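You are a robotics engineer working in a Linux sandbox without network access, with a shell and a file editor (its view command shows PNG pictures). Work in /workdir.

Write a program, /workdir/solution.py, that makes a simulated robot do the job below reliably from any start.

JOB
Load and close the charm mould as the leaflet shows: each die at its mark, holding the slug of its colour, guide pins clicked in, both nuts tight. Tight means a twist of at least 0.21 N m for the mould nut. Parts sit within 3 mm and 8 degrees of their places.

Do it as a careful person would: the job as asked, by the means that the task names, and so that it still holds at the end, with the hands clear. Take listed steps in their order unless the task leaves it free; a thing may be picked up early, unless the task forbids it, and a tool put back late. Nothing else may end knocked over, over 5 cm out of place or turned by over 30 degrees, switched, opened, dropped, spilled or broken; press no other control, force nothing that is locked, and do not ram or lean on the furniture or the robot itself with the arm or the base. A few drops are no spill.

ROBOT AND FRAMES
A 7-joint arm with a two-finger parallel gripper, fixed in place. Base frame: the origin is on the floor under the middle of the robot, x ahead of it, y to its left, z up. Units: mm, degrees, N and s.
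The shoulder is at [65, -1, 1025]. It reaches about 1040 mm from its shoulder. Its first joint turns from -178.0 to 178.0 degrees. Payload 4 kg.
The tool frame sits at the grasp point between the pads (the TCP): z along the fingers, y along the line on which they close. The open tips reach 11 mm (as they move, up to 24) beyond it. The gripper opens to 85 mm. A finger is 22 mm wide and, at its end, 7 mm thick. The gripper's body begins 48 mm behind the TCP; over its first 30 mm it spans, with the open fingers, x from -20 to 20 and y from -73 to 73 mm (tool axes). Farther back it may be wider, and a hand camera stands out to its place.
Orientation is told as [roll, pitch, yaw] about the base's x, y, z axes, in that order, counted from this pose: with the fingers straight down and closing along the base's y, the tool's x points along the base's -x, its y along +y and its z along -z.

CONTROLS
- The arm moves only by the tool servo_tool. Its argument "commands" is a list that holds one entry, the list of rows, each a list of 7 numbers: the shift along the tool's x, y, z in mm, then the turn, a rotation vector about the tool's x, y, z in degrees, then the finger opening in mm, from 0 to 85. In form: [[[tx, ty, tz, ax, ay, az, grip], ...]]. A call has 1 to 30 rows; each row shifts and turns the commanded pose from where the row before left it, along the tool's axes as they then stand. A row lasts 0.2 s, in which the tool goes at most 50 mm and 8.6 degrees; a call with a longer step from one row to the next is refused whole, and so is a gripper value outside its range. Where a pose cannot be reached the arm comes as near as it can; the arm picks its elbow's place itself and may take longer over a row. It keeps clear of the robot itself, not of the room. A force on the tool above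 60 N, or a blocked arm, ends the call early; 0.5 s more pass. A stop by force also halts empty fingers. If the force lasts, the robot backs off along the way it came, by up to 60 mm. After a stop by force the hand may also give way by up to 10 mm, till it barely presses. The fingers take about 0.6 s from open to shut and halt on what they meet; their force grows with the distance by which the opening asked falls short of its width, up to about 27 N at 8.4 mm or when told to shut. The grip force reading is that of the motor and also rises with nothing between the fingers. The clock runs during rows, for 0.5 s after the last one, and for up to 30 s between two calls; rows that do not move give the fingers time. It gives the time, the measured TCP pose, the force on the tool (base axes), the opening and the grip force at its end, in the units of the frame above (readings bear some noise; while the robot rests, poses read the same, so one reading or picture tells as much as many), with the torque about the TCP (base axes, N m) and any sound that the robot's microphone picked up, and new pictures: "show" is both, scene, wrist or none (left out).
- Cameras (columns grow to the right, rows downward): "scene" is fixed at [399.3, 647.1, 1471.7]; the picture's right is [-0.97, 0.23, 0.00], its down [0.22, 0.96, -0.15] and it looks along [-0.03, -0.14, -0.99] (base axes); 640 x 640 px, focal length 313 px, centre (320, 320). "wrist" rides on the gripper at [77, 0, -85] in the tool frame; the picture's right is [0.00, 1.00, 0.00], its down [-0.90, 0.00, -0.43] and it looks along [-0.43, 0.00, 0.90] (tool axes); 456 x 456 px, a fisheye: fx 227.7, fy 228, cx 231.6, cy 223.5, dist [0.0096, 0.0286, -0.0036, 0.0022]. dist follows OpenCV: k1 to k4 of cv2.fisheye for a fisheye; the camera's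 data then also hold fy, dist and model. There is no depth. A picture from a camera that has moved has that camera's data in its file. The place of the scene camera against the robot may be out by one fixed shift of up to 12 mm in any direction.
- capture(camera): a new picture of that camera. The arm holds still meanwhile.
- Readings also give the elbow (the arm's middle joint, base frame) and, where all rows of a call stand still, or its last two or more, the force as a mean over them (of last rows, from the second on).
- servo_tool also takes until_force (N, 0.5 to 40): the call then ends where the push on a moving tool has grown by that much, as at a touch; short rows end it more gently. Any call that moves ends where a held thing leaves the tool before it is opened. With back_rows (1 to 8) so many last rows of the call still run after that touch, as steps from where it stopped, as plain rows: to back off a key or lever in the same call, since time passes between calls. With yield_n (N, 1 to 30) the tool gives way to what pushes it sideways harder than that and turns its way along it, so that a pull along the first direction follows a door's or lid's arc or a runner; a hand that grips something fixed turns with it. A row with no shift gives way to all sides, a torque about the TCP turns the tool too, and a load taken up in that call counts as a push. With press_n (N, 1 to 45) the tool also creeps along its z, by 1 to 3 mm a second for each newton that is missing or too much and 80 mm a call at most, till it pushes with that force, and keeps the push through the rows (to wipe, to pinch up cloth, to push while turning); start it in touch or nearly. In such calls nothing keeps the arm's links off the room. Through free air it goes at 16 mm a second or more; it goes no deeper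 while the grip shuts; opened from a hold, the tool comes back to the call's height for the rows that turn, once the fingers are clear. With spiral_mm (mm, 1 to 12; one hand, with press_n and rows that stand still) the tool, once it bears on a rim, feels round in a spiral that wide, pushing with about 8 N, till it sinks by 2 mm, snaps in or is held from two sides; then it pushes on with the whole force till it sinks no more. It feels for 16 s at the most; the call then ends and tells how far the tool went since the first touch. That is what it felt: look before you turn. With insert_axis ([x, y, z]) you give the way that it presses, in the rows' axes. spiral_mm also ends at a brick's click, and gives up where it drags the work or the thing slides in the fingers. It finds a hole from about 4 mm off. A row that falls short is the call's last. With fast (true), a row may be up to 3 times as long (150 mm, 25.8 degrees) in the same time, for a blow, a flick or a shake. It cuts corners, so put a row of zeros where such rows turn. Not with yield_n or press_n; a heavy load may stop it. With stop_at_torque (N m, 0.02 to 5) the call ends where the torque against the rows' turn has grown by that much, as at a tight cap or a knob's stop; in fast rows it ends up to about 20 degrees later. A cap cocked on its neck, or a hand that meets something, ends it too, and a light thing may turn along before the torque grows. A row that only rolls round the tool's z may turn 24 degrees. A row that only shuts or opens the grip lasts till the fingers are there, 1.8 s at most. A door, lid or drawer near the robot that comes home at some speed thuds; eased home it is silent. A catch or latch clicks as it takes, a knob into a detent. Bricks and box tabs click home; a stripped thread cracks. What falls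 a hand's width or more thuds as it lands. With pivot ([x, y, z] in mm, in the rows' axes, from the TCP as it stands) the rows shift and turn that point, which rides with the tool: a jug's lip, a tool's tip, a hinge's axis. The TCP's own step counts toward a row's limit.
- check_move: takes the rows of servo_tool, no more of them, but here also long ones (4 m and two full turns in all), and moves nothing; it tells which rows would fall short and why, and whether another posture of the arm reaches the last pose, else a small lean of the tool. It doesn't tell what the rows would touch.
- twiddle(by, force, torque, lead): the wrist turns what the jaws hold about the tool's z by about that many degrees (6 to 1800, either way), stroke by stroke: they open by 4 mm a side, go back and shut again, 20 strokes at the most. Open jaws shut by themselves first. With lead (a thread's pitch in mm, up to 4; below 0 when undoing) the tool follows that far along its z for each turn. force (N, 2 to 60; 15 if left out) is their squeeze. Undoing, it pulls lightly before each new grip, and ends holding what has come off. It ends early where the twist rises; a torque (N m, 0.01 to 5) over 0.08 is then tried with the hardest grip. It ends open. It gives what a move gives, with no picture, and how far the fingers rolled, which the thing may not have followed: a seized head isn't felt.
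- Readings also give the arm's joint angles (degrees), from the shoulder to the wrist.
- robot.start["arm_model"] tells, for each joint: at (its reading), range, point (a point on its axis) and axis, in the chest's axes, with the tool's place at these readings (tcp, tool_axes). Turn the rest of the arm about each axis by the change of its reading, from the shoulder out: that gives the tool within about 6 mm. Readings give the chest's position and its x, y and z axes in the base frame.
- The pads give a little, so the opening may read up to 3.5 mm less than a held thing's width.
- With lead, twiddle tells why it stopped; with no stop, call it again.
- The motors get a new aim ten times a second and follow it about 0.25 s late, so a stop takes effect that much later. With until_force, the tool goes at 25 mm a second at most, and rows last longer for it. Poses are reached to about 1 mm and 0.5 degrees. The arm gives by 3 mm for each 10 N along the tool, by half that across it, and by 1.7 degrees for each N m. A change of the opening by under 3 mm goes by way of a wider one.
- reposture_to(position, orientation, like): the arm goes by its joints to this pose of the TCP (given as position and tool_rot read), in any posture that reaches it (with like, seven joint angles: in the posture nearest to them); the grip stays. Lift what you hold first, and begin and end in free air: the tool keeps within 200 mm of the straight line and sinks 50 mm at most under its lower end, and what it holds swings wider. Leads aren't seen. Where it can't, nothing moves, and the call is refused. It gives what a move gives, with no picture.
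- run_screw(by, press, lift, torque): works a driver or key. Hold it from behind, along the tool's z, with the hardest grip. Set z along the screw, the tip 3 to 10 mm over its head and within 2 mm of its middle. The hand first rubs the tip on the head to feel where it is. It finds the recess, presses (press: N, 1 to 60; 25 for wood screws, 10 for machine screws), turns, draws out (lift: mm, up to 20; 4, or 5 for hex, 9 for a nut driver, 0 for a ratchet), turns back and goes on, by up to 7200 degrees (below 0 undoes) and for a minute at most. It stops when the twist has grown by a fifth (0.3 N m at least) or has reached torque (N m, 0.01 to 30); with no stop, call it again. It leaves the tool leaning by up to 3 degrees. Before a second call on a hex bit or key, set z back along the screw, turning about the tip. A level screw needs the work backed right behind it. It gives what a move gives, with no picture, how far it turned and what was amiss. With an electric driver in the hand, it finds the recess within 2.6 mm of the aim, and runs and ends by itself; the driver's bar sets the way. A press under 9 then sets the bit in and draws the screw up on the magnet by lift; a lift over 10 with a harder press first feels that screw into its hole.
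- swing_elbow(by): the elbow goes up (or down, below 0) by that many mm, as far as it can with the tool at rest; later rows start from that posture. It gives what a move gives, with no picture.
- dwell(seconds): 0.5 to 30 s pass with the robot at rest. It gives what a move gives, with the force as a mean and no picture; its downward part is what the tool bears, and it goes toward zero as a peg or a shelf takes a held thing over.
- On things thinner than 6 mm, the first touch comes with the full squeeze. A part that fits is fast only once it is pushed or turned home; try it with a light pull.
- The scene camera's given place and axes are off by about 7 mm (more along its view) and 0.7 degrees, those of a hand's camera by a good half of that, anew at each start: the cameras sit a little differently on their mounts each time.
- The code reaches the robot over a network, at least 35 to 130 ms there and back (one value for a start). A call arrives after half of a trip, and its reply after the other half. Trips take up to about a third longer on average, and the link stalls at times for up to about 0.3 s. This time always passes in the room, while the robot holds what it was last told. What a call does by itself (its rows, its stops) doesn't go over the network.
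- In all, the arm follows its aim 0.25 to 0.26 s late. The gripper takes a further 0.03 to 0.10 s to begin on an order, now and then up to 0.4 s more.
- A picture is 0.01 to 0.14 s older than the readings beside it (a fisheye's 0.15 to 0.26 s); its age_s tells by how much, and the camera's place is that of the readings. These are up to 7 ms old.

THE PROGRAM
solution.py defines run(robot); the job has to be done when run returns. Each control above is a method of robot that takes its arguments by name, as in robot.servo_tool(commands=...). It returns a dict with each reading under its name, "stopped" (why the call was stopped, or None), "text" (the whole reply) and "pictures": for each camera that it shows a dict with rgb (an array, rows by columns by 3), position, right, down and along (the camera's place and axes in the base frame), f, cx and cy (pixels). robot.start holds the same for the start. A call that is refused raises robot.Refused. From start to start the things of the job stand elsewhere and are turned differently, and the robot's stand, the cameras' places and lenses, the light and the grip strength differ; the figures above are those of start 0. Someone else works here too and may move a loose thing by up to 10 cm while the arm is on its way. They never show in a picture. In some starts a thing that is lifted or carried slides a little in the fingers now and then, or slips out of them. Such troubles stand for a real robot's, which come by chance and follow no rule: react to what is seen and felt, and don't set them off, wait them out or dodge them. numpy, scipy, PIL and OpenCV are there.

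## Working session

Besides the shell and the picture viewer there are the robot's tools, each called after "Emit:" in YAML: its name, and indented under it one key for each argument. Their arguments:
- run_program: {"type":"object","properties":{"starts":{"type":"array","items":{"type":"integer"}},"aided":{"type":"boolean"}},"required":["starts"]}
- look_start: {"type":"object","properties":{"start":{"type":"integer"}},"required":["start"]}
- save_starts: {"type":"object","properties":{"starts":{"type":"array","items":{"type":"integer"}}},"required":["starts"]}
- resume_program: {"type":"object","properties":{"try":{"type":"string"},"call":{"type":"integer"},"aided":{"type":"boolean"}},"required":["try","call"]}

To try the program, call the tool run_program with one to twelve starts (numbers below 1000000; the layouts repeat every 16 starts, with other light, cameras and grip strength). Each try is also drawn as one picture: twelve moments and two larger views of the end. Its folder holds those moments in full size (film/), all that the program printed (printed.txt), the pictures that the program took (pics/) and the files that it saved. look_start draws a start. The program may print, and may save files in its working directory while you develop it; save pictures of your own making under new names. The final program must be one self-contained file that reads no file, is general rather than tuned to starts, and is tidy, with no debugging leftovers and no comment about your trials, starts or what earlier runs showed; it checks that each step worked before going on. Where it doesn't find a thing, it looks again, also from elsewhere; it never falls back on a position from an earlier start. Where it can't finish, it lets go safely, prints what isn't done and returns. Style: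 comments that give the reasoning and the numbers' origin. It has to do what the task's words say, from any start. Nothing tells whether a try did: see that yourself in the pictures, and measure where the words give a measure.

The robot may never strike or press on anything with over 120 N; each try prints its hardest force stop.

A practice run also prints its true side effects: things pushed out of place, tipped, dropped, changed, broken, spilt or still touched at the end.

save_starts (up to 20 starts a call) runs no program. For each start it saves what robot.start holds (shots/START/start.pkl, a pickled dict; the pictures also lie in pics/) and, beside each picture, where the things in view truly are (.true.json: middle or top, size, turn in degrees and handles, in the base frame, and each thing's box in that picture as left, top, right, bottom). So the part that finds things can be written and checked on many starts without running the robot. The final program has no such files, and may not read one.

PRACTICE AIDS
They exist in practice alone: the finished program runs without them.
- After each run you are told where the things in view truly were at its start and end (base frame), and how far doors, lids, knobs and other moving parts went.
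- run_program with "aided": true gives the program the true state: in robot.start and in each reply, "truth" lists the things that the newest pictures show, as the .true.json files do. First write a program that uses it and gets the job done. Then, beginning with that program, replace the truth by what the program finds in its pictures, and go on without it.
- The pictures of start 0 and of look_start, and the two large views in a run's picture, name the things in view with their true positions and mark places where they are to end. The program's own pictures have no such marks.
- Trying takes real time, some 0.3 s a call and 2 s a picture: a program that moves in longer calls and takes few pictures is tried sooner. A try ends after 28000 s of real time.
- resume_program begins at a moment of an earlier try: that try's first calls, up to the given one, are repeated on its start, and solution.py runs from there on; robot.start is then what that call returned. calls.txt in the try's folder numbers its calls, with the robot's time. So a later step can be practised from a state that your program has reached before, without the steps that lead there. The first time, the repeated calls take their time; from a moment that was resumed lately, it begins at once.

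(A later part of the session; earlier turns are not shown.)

```bash
cd /workdir/dev; wc -l src/*.py; cat src/h_job.py
```

```text
  100 src/a_basics.py
  131 src/b_arm.py
  135 src/c_shapes.py
  201 src/d_vision.py
  272 src/e_search.py
  228 src/f_plan.py
  264 src/g_bench.py
  475 src/h_job.py
 1806 total
# ---------------------------------------------------------------------------------------------- job

TRIES = 8
CATCH = 6.0       # how far over its seat a pin meets its catch
PITCH = 1.25
NUT_HOME = 46.8   # a nut's height over the base when it meets its collar on a level plate
TIGHT = 0.21      # the twist asked for
NOISE = 0.04      # the scatter of one torque reading


class Job(Bench):
    def __init__(self, robot):
        super().__init__(robot)
        self.origin = None   # the tool's pose where the held thing was taken
        self.attempt = 0     # how often the present step has failed
        self.tried = []      # the tool's axes in the grips tried for it
        self.strokes = {}    # for each nut, the grips and the yaws with which it is spun and tightened

    # ---- taking and setting parts

    def take(self, thing, grip, width, room):
        """Grips the thing across this width, with the jaws opened wider by room, and lifts it."""
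        arm, self.spot = self.arm, thing.pose.p
        view = self.travel(thing.pose @ grip + UP * 45, opening=width + room)
        if fit(thing, [view], self.things(), shift=(3, 3, 0.1), tilt=(0.1, 0.1, 4)) < thing.kind.sure - 0.15:
            self.let_downs.append(thing.pose.p)
            raise Setback(f"the {thing} is not where it was")
        goal = thing.pose @ grip
        self.tried.append(goal.R)
        bite = thing.pose(thing.kind.corners)[:, 2].max() - goal(hand_points(width))[:, 2].min()
        self.check(arm.settle(goal + UP * (bite + 8)))
        # Beside a lying pin the tips go so deep that they may touch what it lies on.
        if not arm.shift(UP * (goal.p - arm.pose.p), until_force=5, still=1):
            self.check(arm.pose.p[2] < goal.p[2] + 2)
            arm.shift(UP * 0.5)
        arm.grip(0)
        if not self.grips(width):
            self.let_downs.append(thing.pose.p)
            raise Setback(f"the jaws did not close on the {thing}")
        self.held, self.held_width, self.origin = thing, width, arm.pose
        # The pads centre and square what they hold.
        self.in_hand = Pose(arm.pose.inverse(thing.pose.p) * [1, 0, 1], grip.R.T)
        self.check(arm.shift(UP * 24, step=8))

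    def put_down(self, place):
        """Sets the held thing down by feel, with the tool at about this pose."""
        self.travel(place + UP * 25)
        self.arm.settle(place + UP * 18)
        if self.held.kind is PIN and not lies(self.held):
            self.lower(place)
        else:
            self.arm.shift(-UP * 24, step=4, until_force=3.5)
        self.let_go()

    def shift_plate(self, side):
        """A dropped pin may roll against or under the loose plate, which then makes way as far as its rails allow."""
        plate = next((part for part in self.parts if part.kind is PLATE), None)
        places = alike(PLATE, self.board.pose @ Pose(RAILS + [0, 24 * side, 4]))
        plan = plate and plan_move(self.arm, self.relief(plate), plate, places, ())
        if plan:
            plate.pose, grip, place = plan
            self.take(plate, grip, PLATE.width, room=11)
            self.put_down(place @ grip)

    def set_aside(self, thing, relief):
        """Moves an awkward part to where the board is roomiest, and if it lies, stands it up there if it can."""
        kind = thing.kind
        spots = [self.board.pose((x, y, 4.5)) for x in range(-140, 91, 33) for y in (-50, 0, 50)]
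        others = [other for other in self.things(thing) if other is not self.board]
        spots = sorted(spots, key=lambda spot: -min(other.distance(spot) for other in others))[:4]
        # Let go 25 degrees short of upright, a squat part drops onto its foot, and the hand need not lean so far.
        stands = [resting(kind, spot, turn(UP, yaw) @ turn(Y, tip)) for spot in spots for yaw in range(0, 360, 30) for tip in (-25, 25)]
        plan = lies(thing) and kind is not PIN and plan_move(self.arm, relief, thing, stands, self.tried)
        if plan:
            thing.pose, grip, stand = plan
            self.take(thing, grip, kind.width, room=11)
            self.put_down(stand @ grip)
            self.parts.remove(thing)
        elif plan := plan_shift(self.arm, relief, thing, spots, self.tried):
            grip, width, place = plan
            self.take(thing, grip, width, room=8)
            self.put_down(place)
        else:
            across = self.board.pose.inverse(thing.pose.p)[1] - RAILS[1]
            if abs(across) < 70:
                self.shift_plate(-np.sign(across))
            raise Setback(f"there was no room to grip the {thing}")
        raise Setback(f"the {thing} had to be set aside first")

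    def fetch(self, thing, seat):
        """Takes the thing in a grip that also suits its seat, and returns the seat as turned for that grip."""
        relief, seats = self.relief(thing), alike(thing.kind, self.base.pose @ seat)
        # A pin cannot be stood up first, so it goes from lying straight into its hole.
        plan = (thing.kind is PIN or not lies(thing)) and plan_move(self.arm, relief, thing, seats, self.tried)
        if not plan:
            self.set_aside(thing, relief)
        thing.pose, grip, seat = plan
        self.take(thing, grip, thing.kind.width, room=11)
        return self.base.pose.inverse @ seat

    def check_grip(self, view):
        """Measures the held thing. The camera rides with it and can hardly tell depth from tilt, so the place
        known from the grip stands unless a slide explains the picture much better."""
        thing = self.held
        frame = np.c_[np.cross(view.tool.R[:, 1], UP), view.tool.R[:, 1], UP]
        steady = best_fit(thing.kind, thing.colour, [thing.pose], [view], (), frame=frame, shift=(0.15, 0.1, 0.1), tilt=(0.02,) * 3)
        slid = best_fit(thing.kind, thing.colour, [thing.pose + -UP * by for by in (0, 3, 6)], [view], (), frame=frame,
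                        shift=(0.15, 0.1, 4), tilt=(0.02, 1, 0.02))
        pixels = norm(view.project(slid.pose(thing.kind.corners)) - view.project(steady.pose(thing.kind.corners))).max()
        thing.pose = (slid if slid.score > steady.score + 0.2 and pixels > 2.5 else steady).pose
        self.in_hand = view.tool.inverse @ thing.pose

    def check_base(self, *views):
        if not self.follow_base(views):
            raise Setback("the base is not where it was")

    def bring(self, seat):
        """Holds the thing just over its seat, and returns the tool's pose for it to sit there."""
        arm, kind = self.arm, self.held.kind

        def goal():
            return self.base.pose @ seat @ self.in_hand.inverse

        # The plate would hide the whole base, so with it the look is taken from the side.
        across = self.base.pose.R[:, 1]
        aside = across * np.sign(across @ (self.board.pose.p - self.base.pose.p)) * (105 if kind is PLATE else 0)
        view = self.travel(goal() + UP * (kind.depth + 14) + aside)
        self.check_grip(view)
        self.check_base(view)
        if kind is PLATE:
            self.check(arm.move(goal() + UP * (kind.depth + 14), step=20))
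        elif arm.aim.p[2] > goal().p[2] + kind.depth + 20 and goal()(LENS)[2] > self.base.pose.p[2] + 70:
            # A nearer look is truer, unless a steep lean brings the camera down to a grazing angle.
            self.check_base(self.look(arm.path(arm.aim, goal() + UP * (kind.depth + 10), step=20)))
        self.check(arm.settle(goal() + UP * (kind.depth + 3)))
        return goal()

    def wiggle(self, radius):
        """Presses lightly while circling and rocking, till four holes all find their pins and studs."""
        start = self.arm.aim
        poses = [(start + radius * np.sqrt(s) * (turn(UP, 1080 * s) @ X)).turned(turn(UP, 0.8 * np.sin(10 * np.pi * s)), start.p)
                 for s in np.linspace(0, 1, 26, endpoint=False)]
        self.arm.press(2.5, -UP, poses + [start])

    def dab(self, floor):
        """Feels for the hole till the tool sinks under this height, first the way in which the rim pushes.

        Dabs leave the loose base, and a pin that is held by its very end, where they are; rubbing would not.
        """
        arm = self.arm
        middle = arm.pose + UP * 2.5
        way = heading(np.array(arm.reply["contact_force"]))
        for radius, aside in itertools.product((1.7, 3.3), (0, 50, -50, 100, -100, 155, -155)):
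            arm.follow([arm.aim + UP * 3, middle + radius * (turn(UP, way + aside) @ X)])
            arm.shift(UP * (floor - 2 - middle.p[2]), step=1.5, until_force=3)
            self.check()
            if arm.pose.p[2] < floor:
                return

    def lower(self, goal):
        """Lowers the held thing by feel, and returns how far short of the goal it stays."""
        arm, kind = self.arm, self.held.kind

        def short():
            self.check()
            return arm.pose.p[2] - goal.p[2]

        def sink(newtons):
            arm.shift(-UP * (short() + 3), step=2 if kind is PIN else 4, until_force=newtons)

        sink(3.5)
        if kind is PLATE:
            for radius in (1.2, 2, 3, 2):
                if short() > 2:
                    self.wiggle(radius)
        else:
            on_rim = 0.8 * kind.depth
            if short() > on_rim:
                # A near miss slides in over the chamfers.
                arm.press(5, -UP)
                if short() > on_rim:
                    self.dab(goal.p[2] + on_rim)
                sink(3.5)
        if kind is not PIN and short() > 2:
            sink(8)
        return short()

    def let_go(self):
        """Opens a little, rises and looks back."""
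        arm, thing = self.arm, self.held
        thing.pose, self.held = arm.pose @ self.in_hand, None
        arm.grip(self.held_width + 7)
        return self.look(arm.path(arm.aim, arm.aim + UP * (thing.kind.bite + 30), step=15))

    def insert(self, seat):
        arm, thing = self.arm, self.held
        for _ in range(3):
            goal = self.bring(seat)
            short = self.lower(goal)
            # Once past the rim it is safe to let go: a thing that seems short may just have slid in the jaws.
            if short < min(0.8 * thing.kind.depth, 8):
                if thing.kind is PIN:
                    # The catch takes about 14 N; the pin starts to slide in the pads at about as much.
                    arm.shift(-UP * (short + 10), step=2, until_force=16, still=1)
                return self.let_go()
            self.check(arm.shift(UP * (thing.kind.depth + 12 - short), step=6))
        raise Setback(f"the {thing} does not go in")

    def touch(self, top, axes, opening, newtons):
        """Comes down on a small top with the fingertips' lowest edge, and returns the height at which they stop."""
        arm = self.arm
        edge = axes @ [-11 * np.clip(axes[2, 0] / 0.15, -1, 1), 0, fingertip(opening)]
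        arm.grip(opening)
        self.check(arm.settle(Pose(top + UP * 7 - edge, axes)))
        if not arm.shift(-UP * 18, step=3, until_force=3):
            arm.press(newtons, -UP)
        height = arm.pose.p[2] + edge[2]
        # Stretched out, the arm gives by up to 1 mm a newton.
        self.check(arm.move(Pose(top + UP * (7 + newtons) - edge, axes), step=15))
        return height

    def push_home(self, pin, seat):
        """Clicks in a pin that stands on its catch."""
        top = self.base.pose(seat([0, 0, PIN.top]))
        axes = min((hand_axes(yaw, lean) for yaw in range(0, 360, 30) for lean in (0, 22, 33)),
                   key=lambda R: pose_cost(self.arm, self.relief(pin), Pose(top - R[:, 2] * 24, R), hand_points(0)))
        self.check_base(self.travel(Pose(top + UP * 25 - axes[:, 2] * 24, axes), opening=0))
        top = self.base.pose(seat([0, 0, PIN.top + 4]))
        height = self.touch(top, axes, 0, 22)
        if "snap" not in self.arm.heard and abs(height - top[2] + 4) > 1.5:
            raise Setback("the pin does not click in")
        pin.pose = self.base.pose @ seat
        return self.look()

    def misfit(self, thing, seat):
        """How far the thing is from its seat, sideways and upward, and by how many degrees it tilts."""
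        off = (self.base.pose @ seat).inverse @ thing.pose
        return norm(off.p[:2]), off.p[2], min(angle(off.R[:, 2], way) for way in (UP, -UP))

    def confirm(self, thing, seat, views):
        """Makes sure by a picture, or in doubt by three, that the thing sits in its seat."""
        self.check_base(*views)
        for ways in ((), (-110, 110)):
            views += self.views_round(self.base.pose(seat.p), 130, ways)
            # Colour is no help here: a slug stands in a die of its own colour.
            seen = best_fit(thing.kind, None, [self.base.pose @ seat], views, self.things(thing), shift=(0.5, 0.5, 1), tilt=(1, 1, 1))
            aside, above, tilt = self.misfit(seen, seat)
            thing.pose = seen.pose
            if seen.score > thing.kind.sure - 0.2 and aside < 2.5 and abs(above) < 2.8 and tilt < 6:
                thing.seat = seat
                return
        raise Setback(f"the {thing} does not sit in its place")

    def install(self, kind, colour, x, y):
        seat = Pose((x, y, kind.seat))
        loose = [part for part in self.parts if part.kind is kind and part.colour == colour and not part.seat]
        if not loose:
            if kind is PIN and self.attempt in (2, 5):
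                self.shift_plate(1 if self.attempt == 2 else -1)
            raise Setback(f"the {Thing(kind, seat, colour)} is not to be seen")
        thing = min(loose, key=lambda part: self.misfit(part, seat)[0])
        aside, above, tilt = self.misfit(thing, seat)
        self.arm.heard = ""
        if aside < 2.5 and tilt < 6 and above < (CATCH + 2 if kind is PIN else 2.5):
            views = self.view_of(thing.pose.p, UP * 150)
        else:
            seat = self.fetch(thing, seat)
            views = [self.insert(seat)]
        if kind is PIN and "snap" not in self.arm.heard:
            views = [self.push_home(thing, seat)]
        self.confirm(thing, seat, views)

    # ---- the nuts

    def nut_at(self, stud):
        return next((part for part in self.parts if part.kind is NUT and part.seat and norm(part.seat.p[:2] - stud) < 1), None)

    def reach_nut(self, nut, firm=False):
        """Goes to over the nut, turned as in the middle of a stroke, and returns the stroke's grip and yaws."""
        places = [self.base.pose([*nut.seat.p[:2], z]) for z in (NUT_HOME + 3 if firm else NUT.seat, NUT_HOME - 1)]
        self.spot = places[0]
        if (nut, firm) not in self.strokes:
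            self.strokes[nut, firm] = plan_strokes(self.arm, self.relief(nut), places, firm)
        grip, yaws = self.strokes[nut, firm]
        over = Pose(self.base.pose([*nut.seat.p[:2], NUT.seat + 25]), turn(UP, yaws.mean())) @ grip
        self.check_base(self.travel(over, opening=NUT.width + NUT_ROOM))
        return grip, yaws

    def play(self, nut):
        """Feels how far the nut still has to go: the tips come down on the stud, and then astride it on the nut.

        A tip that catches on the stud makes the nut seem high, so a height above the counted one is felt again.
        """
        heights = []
        while len(heights) < 2 and min(heights, default=np.inf) > nut.seat.p[2] + 0.8:
            grip, yaws = self.reach_nut(nut)
            axes = turn(UP, yaws.mean()) @ grip.R
            stud = self.base.pose([*nut.seat.p[:2], STUD_TOP])
            shows = self.touch(stud + UP * 2, axes, 0, 3) - self.touch(stud - UP * 2, axes, 18, 3)
            heights.append(STUD_TOP - shows - NUT.top)
        if min(heights) < NUT_HOME - 4:
            nut.seat = None
            raise Setback("the nut is not on its stud")
        nut.seat.p[2] = min(heights)
        return nut.seat.p[2] - NUT_HOME

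    def wring(self, hold, turned, span, centre):
        """Goes on with a stroke in small steps and reads the twist at rest. Returns how far it came, and whether the nut is tight."""
        arm, lengthwise = self.arm, self.base.pose.R[:, 0]
        twists, narrowest = [0.0, 0.0], arm.width
        while turned < span:
            turned += 2.5 if twists[-1] > 0.7 * TIGHT else 5
            self.check_base(self.look([hold(turned)]))
            if not self.grips(NUT.width):
                raise Setback("the nut slid out of the jaws")
            if angle(self.base.pose.R[:, 0], lengthwise) > 2:
                raise Setback("the loose base turns along with the nut")
            twists.append(arm.twist(centre))
            narrowest = min(narrowest, arm.width)
            # The nut's corners prise weak jaws open at about 0.3 N m; then there is no more margin to be had.
            margin = NOISE if arm.width > narrowest + 1.5 else 2 * NOISE
            if twists[-1] > TIGHT + 3.5 * NOISE or np.convolve(twists, [1 / 3] * 3, "valid").max() > TIGHT + margin:
                return turned, True
        return turned, False

    def screw(self, nut, degrees, firm=True):
        """Turns the nut down by so many degrees (up, below 0). If it gets tight, returns after how many it did."""
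        arm = self.arm
        grip, yaws = self.reach_nut(nut, firm)
        way, first = (1, yaws[0]) if degrees > 0 else (-1, yaws[-1])
        centre = self.base.pose(nut.seat.p)
        # An upright hand only rolls, which it may do three times as fast while the nut runs free.
        fast = bool(grip.R[2, 2] < -0.999 and not firm)

        def hold(turned):
            return Pose(centre - UP * way * PITCH * turned / 360, turn(UP, first - way * turned)) @ grip

        def arc(start, end, lift=0):
            count = int(abs(end - start) / (22.6 if fast else 7.6)) + 1
            return [hold(turned) + UP * lift for turned in np.linspace(start, end, count + 1)[1:]]

        def yield_sideways():
            # The arm gives by 0.15 mm a newton; the side force points to the stud's true place.
            centre[:2] += 0.06 * np.array(arm.reply["contact_force"])[:2]

        self.check(arm.move(hold(0) + UP * NUT_LIFT, step=20, still=1))
        done, tight = 0.0, False
        while done < abs(degrees) - 5 and not tight:
            self.check(arm.move(hold(0), until_force=6))
            arm.grip(0)
            if not self.grips(NUT.width):
                raise Setback("the jaws did not close on the nut")
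            yield_sideways()
            turned = span = min(np.ptp(yaws), abs(degrees) - done)
            if not arm.follow(arc(0, span), fast=fast, stop_at_torque=TIGHT if way > 0 else 2.0):
                self.check(way > 0 and "torque" in str(arm.reply["stopped"]))
                # A stop tells only of a peak in passing.
                turned = wrap(first - heading((arm.aim @ grip.inverse).R[:, 0]) - 120) + 120
                turned, tight = self.wring(hold, turned, span, centre)
            yield_sideways()
            arm.grip(NUT.width + NUT_ROOM)
            done += turned
            # Going back above the nut, the fingers cannot brush it and undo the stroke.
            back = arc(turned, 0, NUT_LIFT) if done < abs(degrees) - 5 and not tight else []
            self.check(arm.follow([hold(turned) + UP * NUT_LIFT] + back, fast=fast))
            nut.seat.p[2] = max(nut.seat.p[2] - way * PITCH * turned / 360, NUT_HOME - 1)
            centre[2] = self.base.pose(nut.seat.p)[2]
        self.check(arm.shift(UP * 14))
        return done if tight else None

    def run_down(self, stud):
        """Sets a nut on the stud and spins it down till it almost meets its collar.

        The plate rests only on the slugs, so one nut alone would tip it and lift its other end.
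        """
        fresh = not self.nut_at(stud)
        if fresh:
            self.install(NUT, None, *stud)
        nut = self.nut_at(stud)
        play = NUT.seat - NUT_HOME if fresh else self.play(nut)
        for _ in range(4):
            if -0.4 < play < 1.7 or self.screw(nut, 360 * (play - 0.8) / PITCH, firm=False) is not None:
                return
            play = self.play(nut)
        raise Setback("the nut does not run down")

    def tighten(self):
        """Tightens the nuts by turns, a little at a time, till neither gives any more, and feels that the plate is level."""
        for stud in STUDS:
            if not self.nut_at(stud):
                self.run_down(stud)
        for _ in range(3):
            nuts = sorted(map(self.nut_at, STUDS), key=lambda nut: -nut.seat.p[2])
            firm = 0
            for nut in nuts * 10:
                turned = self.screw(nut, 135)
                firm = 0 if turned is None else firm + 1 if turned < 50 else 1
                if firm == 2:
                    break
            else:
                raise Setback("the nuts do not get tight")
            plays = {nut: self.play(nut) for nut in nuts}
            low, high = sorted(plays, key=plays.get)
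            if plays[high] < 2.0:
                return
            # The plate has rocked about an outer slug, whose distances from the studs are about as 1 to 5.
            for nut, back in ((high, 0.6), (low, plays[high] / 5 + 0.5)):
                self.screw(nut, -360 * back / PITCH)
            for nut in (low, high):
                self.run_down(nut.seat.p[:2])
        raise Setback("the plate does not get level")

    # ---- the whole

    def free_hand(self):
        """Puts back what is held, and lifts the hand clear of all that stands on the table."""
        arm = self.arm
        arm.aim = arm.pose
        if self.held and arm.width > 4:
            self.held_width = arm.width
            self.put_down(self.origin)
        self.held = None
        if arm.width > arm.opening + 4:
            arm.grip(arm.width + 9)
        lowest = arm.pose(hand_points(round(arm.width)))[:, 2].min()
        arm.shift(UP * max(self.table + 100 - lowest, 1), step=20)

    def persist(self, step, *arguments):
        """Does a step; after a setback it frees the hand, looks the table over and tries again."""
        self.tried = []
        for self.attempt in range(TRIES):
            try:
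                if self.attempt:
                    self.free_hand()
                    self.take_stock(self.attempt - 1)
                    self.strokes = {}
                return step(*arguments)
            except (Setback, self.arm.robot.Refused) as setback:
                print(f"Setback: {setback}.")
        raise Setback("no try worked")

    def steps(self):
        """The leaflet's steps in their order."""
        pockets = list(zip(self.base.marks, POCKETS))
        steps = [(f"the {colour} {kind.name}", self.install, kind, colour, x, 0) for kind in (DIE, SLUG) for colour, x in pockets]
        for kind, places in ((PIN, PIN_HOLES), (PLATE, [(0, 0)]), (COLLAR, STUDS)):
            steps += [(f"a {kind.name}", self.install, kind, None, *place) for place in places]
        return steps + [("a nut", self.run_down, stud) for stud in STUDS] + [("tightening the nuts", self.tighten)]

    def work(self):
        for aside in (0, -12, 12, -30):
            try:
                self.survey(aside)
                break
            except Setback as setback:
                print(f"Setback: {setback}.")
        else:
            print("Nothing is done: the mould and its parts were not found.")
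            return
        steps = self.steps()
        try:
            while steps:
                self.persist(*steps[0][1:])
                steps.pop(0)
        except Setback:
            print("Not done:", ", ".join(step[0] for step in steps) + ".")
        try:
            self.free_hand()
            self.withdraw()
        except (Setback, self.arm.robot.Refused):
            self.arm.grip(self.arm.width + 10)


def run(robot):
    Job(robot).work()
```

```bash
cd /workdir/dev; cat src/b_arm.py src/g_bench.py
```

```text
# ---------------------------------------------------------------------------------------------- arm

def tool_pose(reply):
    return Pose(reply["position"], Rotation.from_euler("xyz", reply["tool_rot"], degrees=True).as_matrix() @ FINGERS_DOWN)


class Arm:
    """Absolute moves on top of servo_tool's relative rows."""

    def __init__(self, robot):
        self.robot = robot
        self.reply = robot.start
        self.opening, self.heard = 85.0, ""
        self.aim = self.pose
        model = robot.start["arm_model"]
        joints = np.array(model["point"], float)
        self.shoulder = np.array([*joints[0, :2], joints[1, 2]]) + robot.start["chest position"]
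        self.upper = norm(joints[3] - joints[1])
        self.fore = norm(joints[5] - joints[3])
        self.hand = norm(np.array(model["tcp"]) - joints[5])

    @property
    def pose(self):
        return tool_pose(self.reply)

    @property
    def width(self):
        return self.reply["grip_width"]

    def bearing(self, p):
        return heading(p - self.shoulder)

    def posture(self, p, R):
        """Joint angles for tool poses with the elbow straight up, and the reach left over."""
        tool = R[..., 2]
        wrist = p - self.hand * tool - self.shoulder
        span = np.clip(norm(wrist), abs(self.upper - self.fore) + 1e-3, self.upper + self.fore - 1e-3)
        at_shoulder = np.arccos((self.upper ** 2 + span ** 2 - self.fore ** 2) / (2 * self.upper * span))
        at_elbow = np.arccos((span ** 2 - self.upper ** 2 - self.fore ** 2) / (2 * self.upper * self.fore))
        lift = np.radians(angle(wrist, UP)) - at_shoulder
        out = unit(wrist * [1, 1, 0])
        fore = np.sin(lift + at_elbow)[..., None] * out + np.cos(lift + at_elbow)[..., None] * UP
        hinge = unit(np.cross(fore, tool))
        joints = [heading(wrist), np.degrees(lift), 0 * lift, np.degrees(at_elbow),
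                  angle_about(-fore, np.cross(UP, out), hinge), angle(fore, tool),
                  angle_about(-tool, hinge, -R[..., 1])]
        return np.stack(joints, -1), self.upper + self.fore - norm(wrist)

    def strain(self, p, R):
        """0 for an easy pose, growing toward the joints' limits, infinite beyond them."""
        joints, spare = self.posture(p, R)
        q = np.abs(joints)
        near = np.stack([ramp(spare, 45, 8), ramp(q[..., 3], 125, 140), ramp(q[..., 4], 50, 100),
                         ramp(q[..., 5], 30, 12), ramp(q[..., 5], 100, 113), ramp(q[..., 6], 100, 155)])
        return np.where(near.max(0) < 1, (near ** 2).sum(0), np.inf)

    def unwound_yaw(self, pose):
        """The hand's yaw, counted so that it never jumps across the last joint's gap."""
        yaw = heading(swing(pose.R[:, 2], -UP) @ pose.R[:, 1]) - 90
        middle = self.bearing(pose.p) - 180
        return middle + wrap(yaw - middle)

    def path(self, start, end, step=48.0, degrees=8.2):
        """Poses along the straight line, spaced within a row's limits of 50 mm and 8.6 degrees."""
        yaw0, yaw1 = self.unwound_yaw(start), self.unwound_yaw(end)
        tilt0, tilt1 = (rotvec(swing(-UP, pose.R[:, 2])) for pose in (start, end))
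        for count in itertools.count(max(int(np.ceil(norm(end.p - start.p) / step)), int(abs(yaw1 - yaw0) / 2 / degrees), 1)):
            share = np.linspace(0, 1, count + 1)
            axes = Rotation.from_rotvec(tilt0 + share[:, None] * (tilt1 - tilt0), degrees=True).as_matrix() \
                @ hand_axes(yaw0 + share * (yaw1 - yaw0))
            if norm(rotvec(axes[1:] @ axes[:-1].transpose(0, 2, 1))).max() <= degrees:
                return [Pose(start.p + s * (end.p - start.p), R) for s, R in zip(share[1:], axes[1:])]

    def follow(self, poses, still=0, opening=None, **options):
        """Goes through the poses and then rests for some rows, in which the fingers go to the opening."""
        poses = [self.aim, *poses]
        steps = [a.inverse @ b for a, b in zip(poses, poses[1:])]
        rows = [[*step.p, *rotvec(step.R), self.opening] for step in steps]
        if opening is not None:
            self.opening = float(np.clip(opening, 0, 85))
        rows += [[0] * 6 + [self.opening]] * still
        show = options.pop("show", "none")
        for k in range(0, len(rows), 30):
            self.reply = self.robot.servo_tool(commands=[[[float(v) for v in row] for row in rows[k:k + 30]]],
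                                               show=show if k + 30 >= len(rows) else "none", **options)
            self.heard += self.reply.get("heard", "")
            if self.reply["stopped"] or any("out of reach" in key for key in self.reply):
                self.aim = self.pose
                if "row's line" in str(self.reply["stopped"]):
                    # Touches are made on straight moves, and leave the commanded pose on that line.
                    way = unit(poses[-1].p - poses[0].p)
                    self.aim = poses[0] + way * dot(self.pose.p - poses[0].p, way)
                return False
        # Sticking joints cost up to 3 mm and a load 0.3 mm a newton; a larger miss means that the count is off.
        lost = norm(self.pose.p - poses[-1].p) > 5 + 0.3 * norm(self.reply["contact_force"])
        self.aim = self.pose if lost else poses[-1]
        return True

    def move(self, pose, step=48.0, **options):
        return self.follow(self.path(self.aim, pose, step), **options)

    def shift(self, by, step=48.0, **options):
        return self.move(self.aim + by, step, **options)

    def grip(self, opening):
        self.follow([], still=1, opening=opening)

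    def settle(self, goal):
        """Goes to the pose. The joints stick and slip by about 0.7 mm, so only a larger miss is worth mending."""
        went = self.move(goal, step=20, still=1)
        off = goal.p - self.pose.p
        return went and (norm(off[:2]) < 0.8 or self.shift(0.7 * off, still=1))

    def press(self, newtons, down, poses=(), **options):
        """Pushes along the direction with a steady force, at rest or through the poses. A hard push takes longer to build."""
        self.follow(poses, still=max(newtons // 2, 3), press_n=newtons, insert_axis=(down @ self.aim.R).tolist(), **options)
        self.aim = self.pose

    def twist(self, point):
        """The torque that resists a clockwise turn about the upright through the point."""
        return self.reply["ft_torque"][2] + np.cross(self.pose.p - point, self.reply["contact_force"])[2] / 1000

    def square_elbow(self):
        """Turning the hand lets the elbow creep sideways, toward the post on the robot's stand."""
        if not -40 < self.reply["joint angles"][2] < 22:
            with contextlib.suppress(self.robot.Refused):
                self.reply = self.robot.reposture_to(position=self.reply["position"], orientation=self.reply["tool_rot"],
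                                                     like=self.posture(self.pose.p, self.pose.R)[0].tolist())
                self.aim = self.pose


# -------------------------------------------------------------------------------------------- bench

# First views, all with the fingertips above the leaflet: the TCP's bearing and distance from the shoulder, the
# hand's yaw from that bearing, its lean, and a further tilt outward. Varied yaws and leans are what calibrates
# the camera; the first three lie close together so that the leaflet's print can be matched between them.
OVERVIEW = ((88, 560, -50, 0, 30), (83, 560, -45, 0, 30), (78, 560, -40, 0, 30), (45, 520, -45, -20, 0),
            (55, 560, -120, 0, 0), (50, 580, -190, 22, 0), (25, 500, -260, 0, 0))
OVERVIEW_HEIGHT = 1095.0
LENS = np.array([77.0, 0.0, -85.0])
KIT = {(PLATE, None): 1, **{(kind, colour): 1 for kind in (DIE, SLUG) for colour in COLOURS},
       (NUT, None): 2, (COLLAR, None): 2, (PIN, None): 2}


class Bench:
    """What is known of the table, and the moves that look at it and get about over it."""

    def __init__(self, robot):
        self.arm = Arm(robot)
        picture = robot.start["pictures"]["wrist"]
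        axes = np.array([picture[key] for key in ("right", "down", "along")]).T
        self.mount = Pose((np.array(picture["position"]) - robot.start["position"]) @ axes)
        self.aside = self.table = self.base = self.board = self.leaflet = None
        self.parts, self.first_views, self.first_parts = [], [], []
        self.spot = None      # where the work is, and so where to look first if it goes wrong
        self.let_downs = []   # places where a part was thought to be and could not be taken
        self.held = self.held_width = self.in_hand = None

    def things(self, without=None):
        """All that stands on the table; what is home moves with the base."""
        for part in self.parts:
            if part.seat:
                part.pose = self.base.pose @ part.seat
        return [thing for thing in (self.base, self.board, self.leaflet, *self.parts)
                if thing and thing is not without and thing is not self.held]

    def relief(self, without=None):
        return Relief(self.things(without), self.table)

    def grips(self, width):
        """Whether the jaws stand at this width; the pads give by up to 3.5 mm, on a pin by less."""
        return -min(3.5, 0.2 * width) < self.arm.width - width < 2.5

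    def check(self, went=True):
        if self.held:
            if not self.grips(self.held_width):
                self.spot = (self.spot + self.arm.pose.p) / 2
                raise Setback(f"the {self.held} slipped out")
            self.spot = self.arm.pose(self.in_hand.p)
        if not went:
            raise Setback(f"the arm was stopped: {self.arm.reply['stopped'] or 'out of reach'}")

    def look(self, poses=()):
        """Goes through the poses and takes a picture, after a rest: it may be 0.26 s old, and the arm as late."""
        self.check(self.arm.follow(poses, still=2, show="wrist"))
        view = View(self.arm.reply, self.mount)
        if self.held:
            self.held.pose = view.tool @ self.in_hand
        return view

    def travel(self, goal, opening=None):
        """Goes up and across to the goal, or to as near above it as is roomy, and looks from there."""
        arm = self.arm
        points = hand_points(round(arm.width), round(opening or arm.width))[::3]
        if self.held:
            points = np.vstack([points, self.in_hand(self.held.kind.skin[::5])])
        route = plan_route(arm, self.relief(), points, goal, self.board.pose.p, bool(self.held))
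        if route[0].p[2] > arm.aim.p[2] + 3:
            self.check(arm.move(route[0], step=25))
        arm.square_elbow()
        if opening is not None:
            arm.opening = opening
        return self.look([pose for a, b in zip([arm.aim] + route[1:], route[1:]) for pose in arm.path(a, b)])

    def withdraw(self):
        """Goes to high over the board."""
        middle = self.board.pose.p
        self.travel(Pose([*middle[:2], OVERVIEW_HEIGHT], hand_axes(self.arm.bearing(middle) - 120)))

    def view_of(self, target, offset, yaw=None):
        """Looks at the target from about the offset, with the hand beside the line of sight; a list of one view or none."""
        arm, relief, points = self.arm, self.relief(), hand_points(6)[::3]
        yaw = arm.unwound_yaw(arm.aim) if yaw is None else arm.bearing(target) + yaw
        best = (np.inf, None)
        for way, lean, inward in itertools.product(range(0, 360, 20), (-25, 0, 25), (0, 80)):
            R = hand_axes(way, lean)
            eye = offset + inward * unit((arm.shoulder - target) * [1, 1, 0])
            pose = Pose(target + eye - R @ LENS, R)
            rise = max(relief.rise(pose(points)), 0)
            pose += UP * rise
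            # The fingers hide the picture from 30 degrees off the tool's axis on; it is sharpest at 25.
            cost = (arm.strain(pose.p, R) + (angle(-eye, R @ [-0.1, 0, 1]) / 25) ** 2 + rise / 20 + inward / 20
                    + abs(arm.unwound_yaw(pose) - yaw) / 80)
            best = min(best, (cost, pose), key=lambda option: option[0])
        return [self.travel(best[1], opening=6)] if best[1] else []

    def views_round(self, target, height, ways):
        """Views from the sides, counted from the target's bearing, 25 degrees off the vertical."""
        target = np.array([*target[:2], min(target[2], self.table + 50)])
        return [view for way in ways for view in self.view_of(target, height * (UP + 0.45 * turn(UP, self.arm.bearing(target) + way) @ X))]

    def overview(self, stations):
        arm, views = self.arm, []
        arm.opening = 6.0
        for bearing, distance, yaw, lean, tilt in stations:
            bearing += self.aside
            p = arm.shoulder + distance * turn(UP, bearing) @ X
            R = turn(turn(UP, bearing + 20) @ -Y, tilt) @ hand_axes(bearing + yaw, lean)
            arm.square_elbow()
            arm.move(Pose([*p[:2], OVERVIEW_HEIGHT], R), still=2, show="wrist")
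            if arm.reply["pictures"]:
                views.append(View(arm.reply, self.mount))
        return views

    def close_views(self):
        """Views from about 210 mm up, round the board and over the base."""
        board = self.board.pose
        outward = board.R[:, 1] * np.sign(board.R[:, 1] @ (board.p - self.arm.shoulder))
        left = np.cross(UP, outward)
        sights = [(board.p + left * aside + outward * (across / 3 - 20), UP * 215 + outward * across * 0.8, yaw)
                  for aside, across, yaw in ((-140, -70, -260), (-130, 50, -190), (0, -80, -120), (20, 50, -180),
                                             (150, -80, -260), (170, 40, -150))]
        near, far = sorted(self.base.pose([(-70, 0, 0), (70, 0, 0)]), key=lambda end: norm(end - board.p))
        return [view for sight in sights + [(near, UP * 200, -100), (far, UP * 200, -190)] for view in self.view_of(*sight)]

    def survey(self, aside):
        """The first look at everything, from stations that lie so many degrees aside."""
        self.aside = aside
        self.arm.shift(UP * max(OVERVIEW_HEIGHT - self.arm.aim.p[2], 1))
        wide = self.overview(OVERVIEW)
        self.mount, cloud = calibrate(wide, self.mount)
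        heights = cloud[:, 2]
        self.table = np.percentile(heights[np.abs(heights - np.median(heights)) < 45], 20)
        volume = Volume(wide, self.arm.shoulder[:2] - 150, self.arm.shoulder[:2] + 880, self.table + np.arange(6, 40, 4))
        self.base = find_base(volume)
        self.table = self.base.pose.p[2] - BASE_HEIGHT
        self.board = find_board(volume, self.table)
        self.leaflet = find_leaflet(cloud, self.table, wide, self.base.pose.p)
        close = self.close_views()
        views = wide + close
        self.mount, _ = calibrate(views, self.mount)
        fit(self.base, views, tilt=(0.3, 0.3, 3), reaches=(4, 3, 2))
        self.table = self.base.pose.p[2] - BASE_HEIGHT
        self.board.pose.p[2] = self.table + 4.5
        fit(self.board, views, shift=(9, 9, 0.1), tilt=(0.05, 0.05, 3))
        orient_board(self.board, views)
        self.parts, self.spot = [], self.board.pose.p
        self.search(self.volume(views[3:]))
        if sum(part.score > part.kind.sure for part in self.parts) < sum(KIT.values()):
            self.take_stock(0)
        self.first_views, self.first_parts = views, [part.copy() for part in self.parts if part.score > part.kind.sure]

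    def volume(self, views):
        middles = np.array([self.base.pose.p[:2], self.board.pose.p[:2]])
        return Volume(views, middles.min(0) - 330, middles.max(0) + 330, self.table + np.arange(2, 75, 7))

    def changes(self, thing, views):
        """How unlike the first views the thing's place looks in those taken from the same stations since."""
        skin = thing.pose(thing.kind.skin[::len(thing.kind.skin) // 60])
        changes = []
        for pair in itertools.product(self.first_views, views):
            if norm(pair[0].camera.p - pair[1].camera.p) < 12:
                seen = np.all([view.sample("clear", view.project(skin)) > 0.99 for view in pair], axis=0)
                then, now = (np.sqrt(np.abs(view.sample("rgb", view.project(skin)))) for view in pair)
                if seen.mean() > 0.7:
                    changes.append(norm(now - then)[seen].mean())
        return changes

    def remoteness(self, p):
        return min(self.base.distance(p), self.board.distance(p))

    def free_to_visit(self, p):
        """Farther out stand tall things that are not in the height map."""
        return self.remoteness(p) < 160 and not (self.leaflet and self.leaflet.distance(p) < 90)

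    def doubt(self, thing, views):
        """Look-alikes lie far from the base and the board, are printed on the leaflet, or lay there already
        while the real parts were elsewhere."""
        p = thing.pose.p
        doubt = 0.2 * ramp(self.remoteness(p), 70, 220) + 0.05 * sum(norm(p - place) < 12 for place in self.let_downs)
        if self.leaflet:
            doubt += 0.3 * ramp(self.leaflet.distance(p), 12, 6)
        known = [part for part in self.first_parts if str(part) == str(thing) and norm(part.pose.p - p) > 10]
        if len(known) == KIT[thing.kind, thing.colour]:
            # Grain and blur alone make a change of about 0.04, steel on steel 0.11, any other part 0.2 and more.
            doubt += np.interp(np.median(self.changes(thing, views) or 0.08), (0.06, 0.1, 0.2), (0.3, 0, -0.1))
        return doubt

    def search(self, volume):
        """Finds the parts of the kit that are not accounted for, and returns the finds that need a better look."""
        def lacking(kind, colour=None):
            return KIT[kind, colour] - sum(part.kind is kind and part.colour == colour for part in self.parts)

        doubt = functools.partial(self.doubt, views=volume.views)
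        places = socket_places(self.board) + [self.base.pose((x, y, PIN.seat + 5)) for x, y in PIN_HOLES]
        pins = standing_pins([p for p in places if all(part.distance(p) > 0 for part in self.parts)], volume.views, self.things())
        finds = [pin for pin in pins[:lacking(PIN)] if pin.score > LIKELY]
        self.parts += finds
        for kind, colour in KIT:
            if lacking(kind, colour):
                found = find_parts(volume, kind, colour, self.things(), self.relief(), lacking(kind, colour), doubt)
                self.parts += [part for part in found if part.score > LIKELY]
                finds += found
        return [part for part in finds if part.score < part.kind.sure + 0.1]

    def take_stock(self, attempt):
        """Looks at the spot and the whole bench, at each attempt from other sides, and finds again whatever has moved."""
        ways = 70 * attempt + np.array([-100, 100, 180])
        views = self.views_round(self.spot, 150, ways) + self.close_views()
        volume = self.volume(views)
        if not self.follow_base(views):
            self.find_base_again(volume)
        if fit(self.board, views, self.things(), shift=(9, 9, 0.1), tilt=(0.05, 0.05, 3)) < 0.25:
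            way, self.board = self.board.pose.R[:, 0], find_board(volume, self.table)
            self.board.pose = max(alike(BOARD, self.board.pose), key=lambda pose: pose.R[:, 0] @ way)
        for part in [part for part in self.parts if not part.seat]:
            fit(part, nearest(views, part.pose.p), self.things(), shift=(3, 3, 3), tilt=(5, 5, 5), reaches=(4, 3, 2))
            # A pin's outline fits nearly as well anywhere along its axis, so it is always sought anew.
            if part.score < part.kind.sure or part.kind is PIN:
                self.parts.remove(part)
            else:
                rest(part, views, self.things(), self.table)
        # What is missing or fits poorly is sought again, with views from farther out and from close by.
        poor, spots = self.search(volume), [self.spot]
        for wider in (True, False):
            unseen = [p for p in (part.pose.p for part in poor) if norm((spots - p)[:, :2]).min() > 40 and self.free_to_visit(p)]
            wider &= bool(poor) or len(self.parts) < sum(KIT.values())
            if wider:
                self.withdraw()
                views += self.overview(OVERVIEW[2:])
            for place in unseen[:2]:
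                spots.append(place)
                views += self.views_round(place, 150, ways)
            if wider or unseen:
                self.parts = [part for part in self.parts if part not in poor]
                poor = self.search(self.volume(views))
        self.let_downs += [part.pose.p for part in poor if part not in self.parts]

    def follow_base(self, views):
        """Measures the base near where it was: it is loose, and every touch may shift it a little."""
        before, hiding = self.base.pose, self.things(self.base) + [self.held] * bool(self.held)
        if fit(self.base, nearest(views, before.p), hiding, shift=(3, 3, 0.1), tilt=(0.05, 0.05, 1), reaches=(4, 2, 2)) > 0.6:
            return True
        starts = [before @ Pose((x, y, 0), turn(UP, yaw)) for x in (-6, 0, 6) for y in (-6, 0, 6) for yaw in (-2, 0, 2)]
        found = best_fit(BASE, None, starts, views, hiding, shift=(5, 5, 0.1), tilt=(0.05, 0.05, 2))
        self.base.pose = found.pose if found.score > 0.45 else before
        return found.score > 0.45

    def find_base_again(self, volume):
        """By its marks, or by the plate's handle once the plate covers them."""
        before = self.base.pose
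        if any(part.kind is PLATE and part.seat for part in self.parts):
            guesses = [Pose(blob.cells.mean(0), turn(UP, blob.lengthwise)) for blob in volume.blobs("dark", PLATE.width, 0.05)
                       if blob.p[2] > before.p[2] + PLATE.seat + 4 and norm(blob.p - before.p) < 170][:5]
        else:
            guesses = [find_base(volume).pose]
        for guess in guesses:
            pose = max(alike(BASE, guess), key=lambda pose: pose.R[:, 0] @ before.R[:, 0])
            self.base.pose = Pose([*pose.p[:2], before.p[2]], pose.R)
            if self.follow_base(volume.views):
                return
        self.base.pose = before
        raise Setback("the mould is not to be seen")
```

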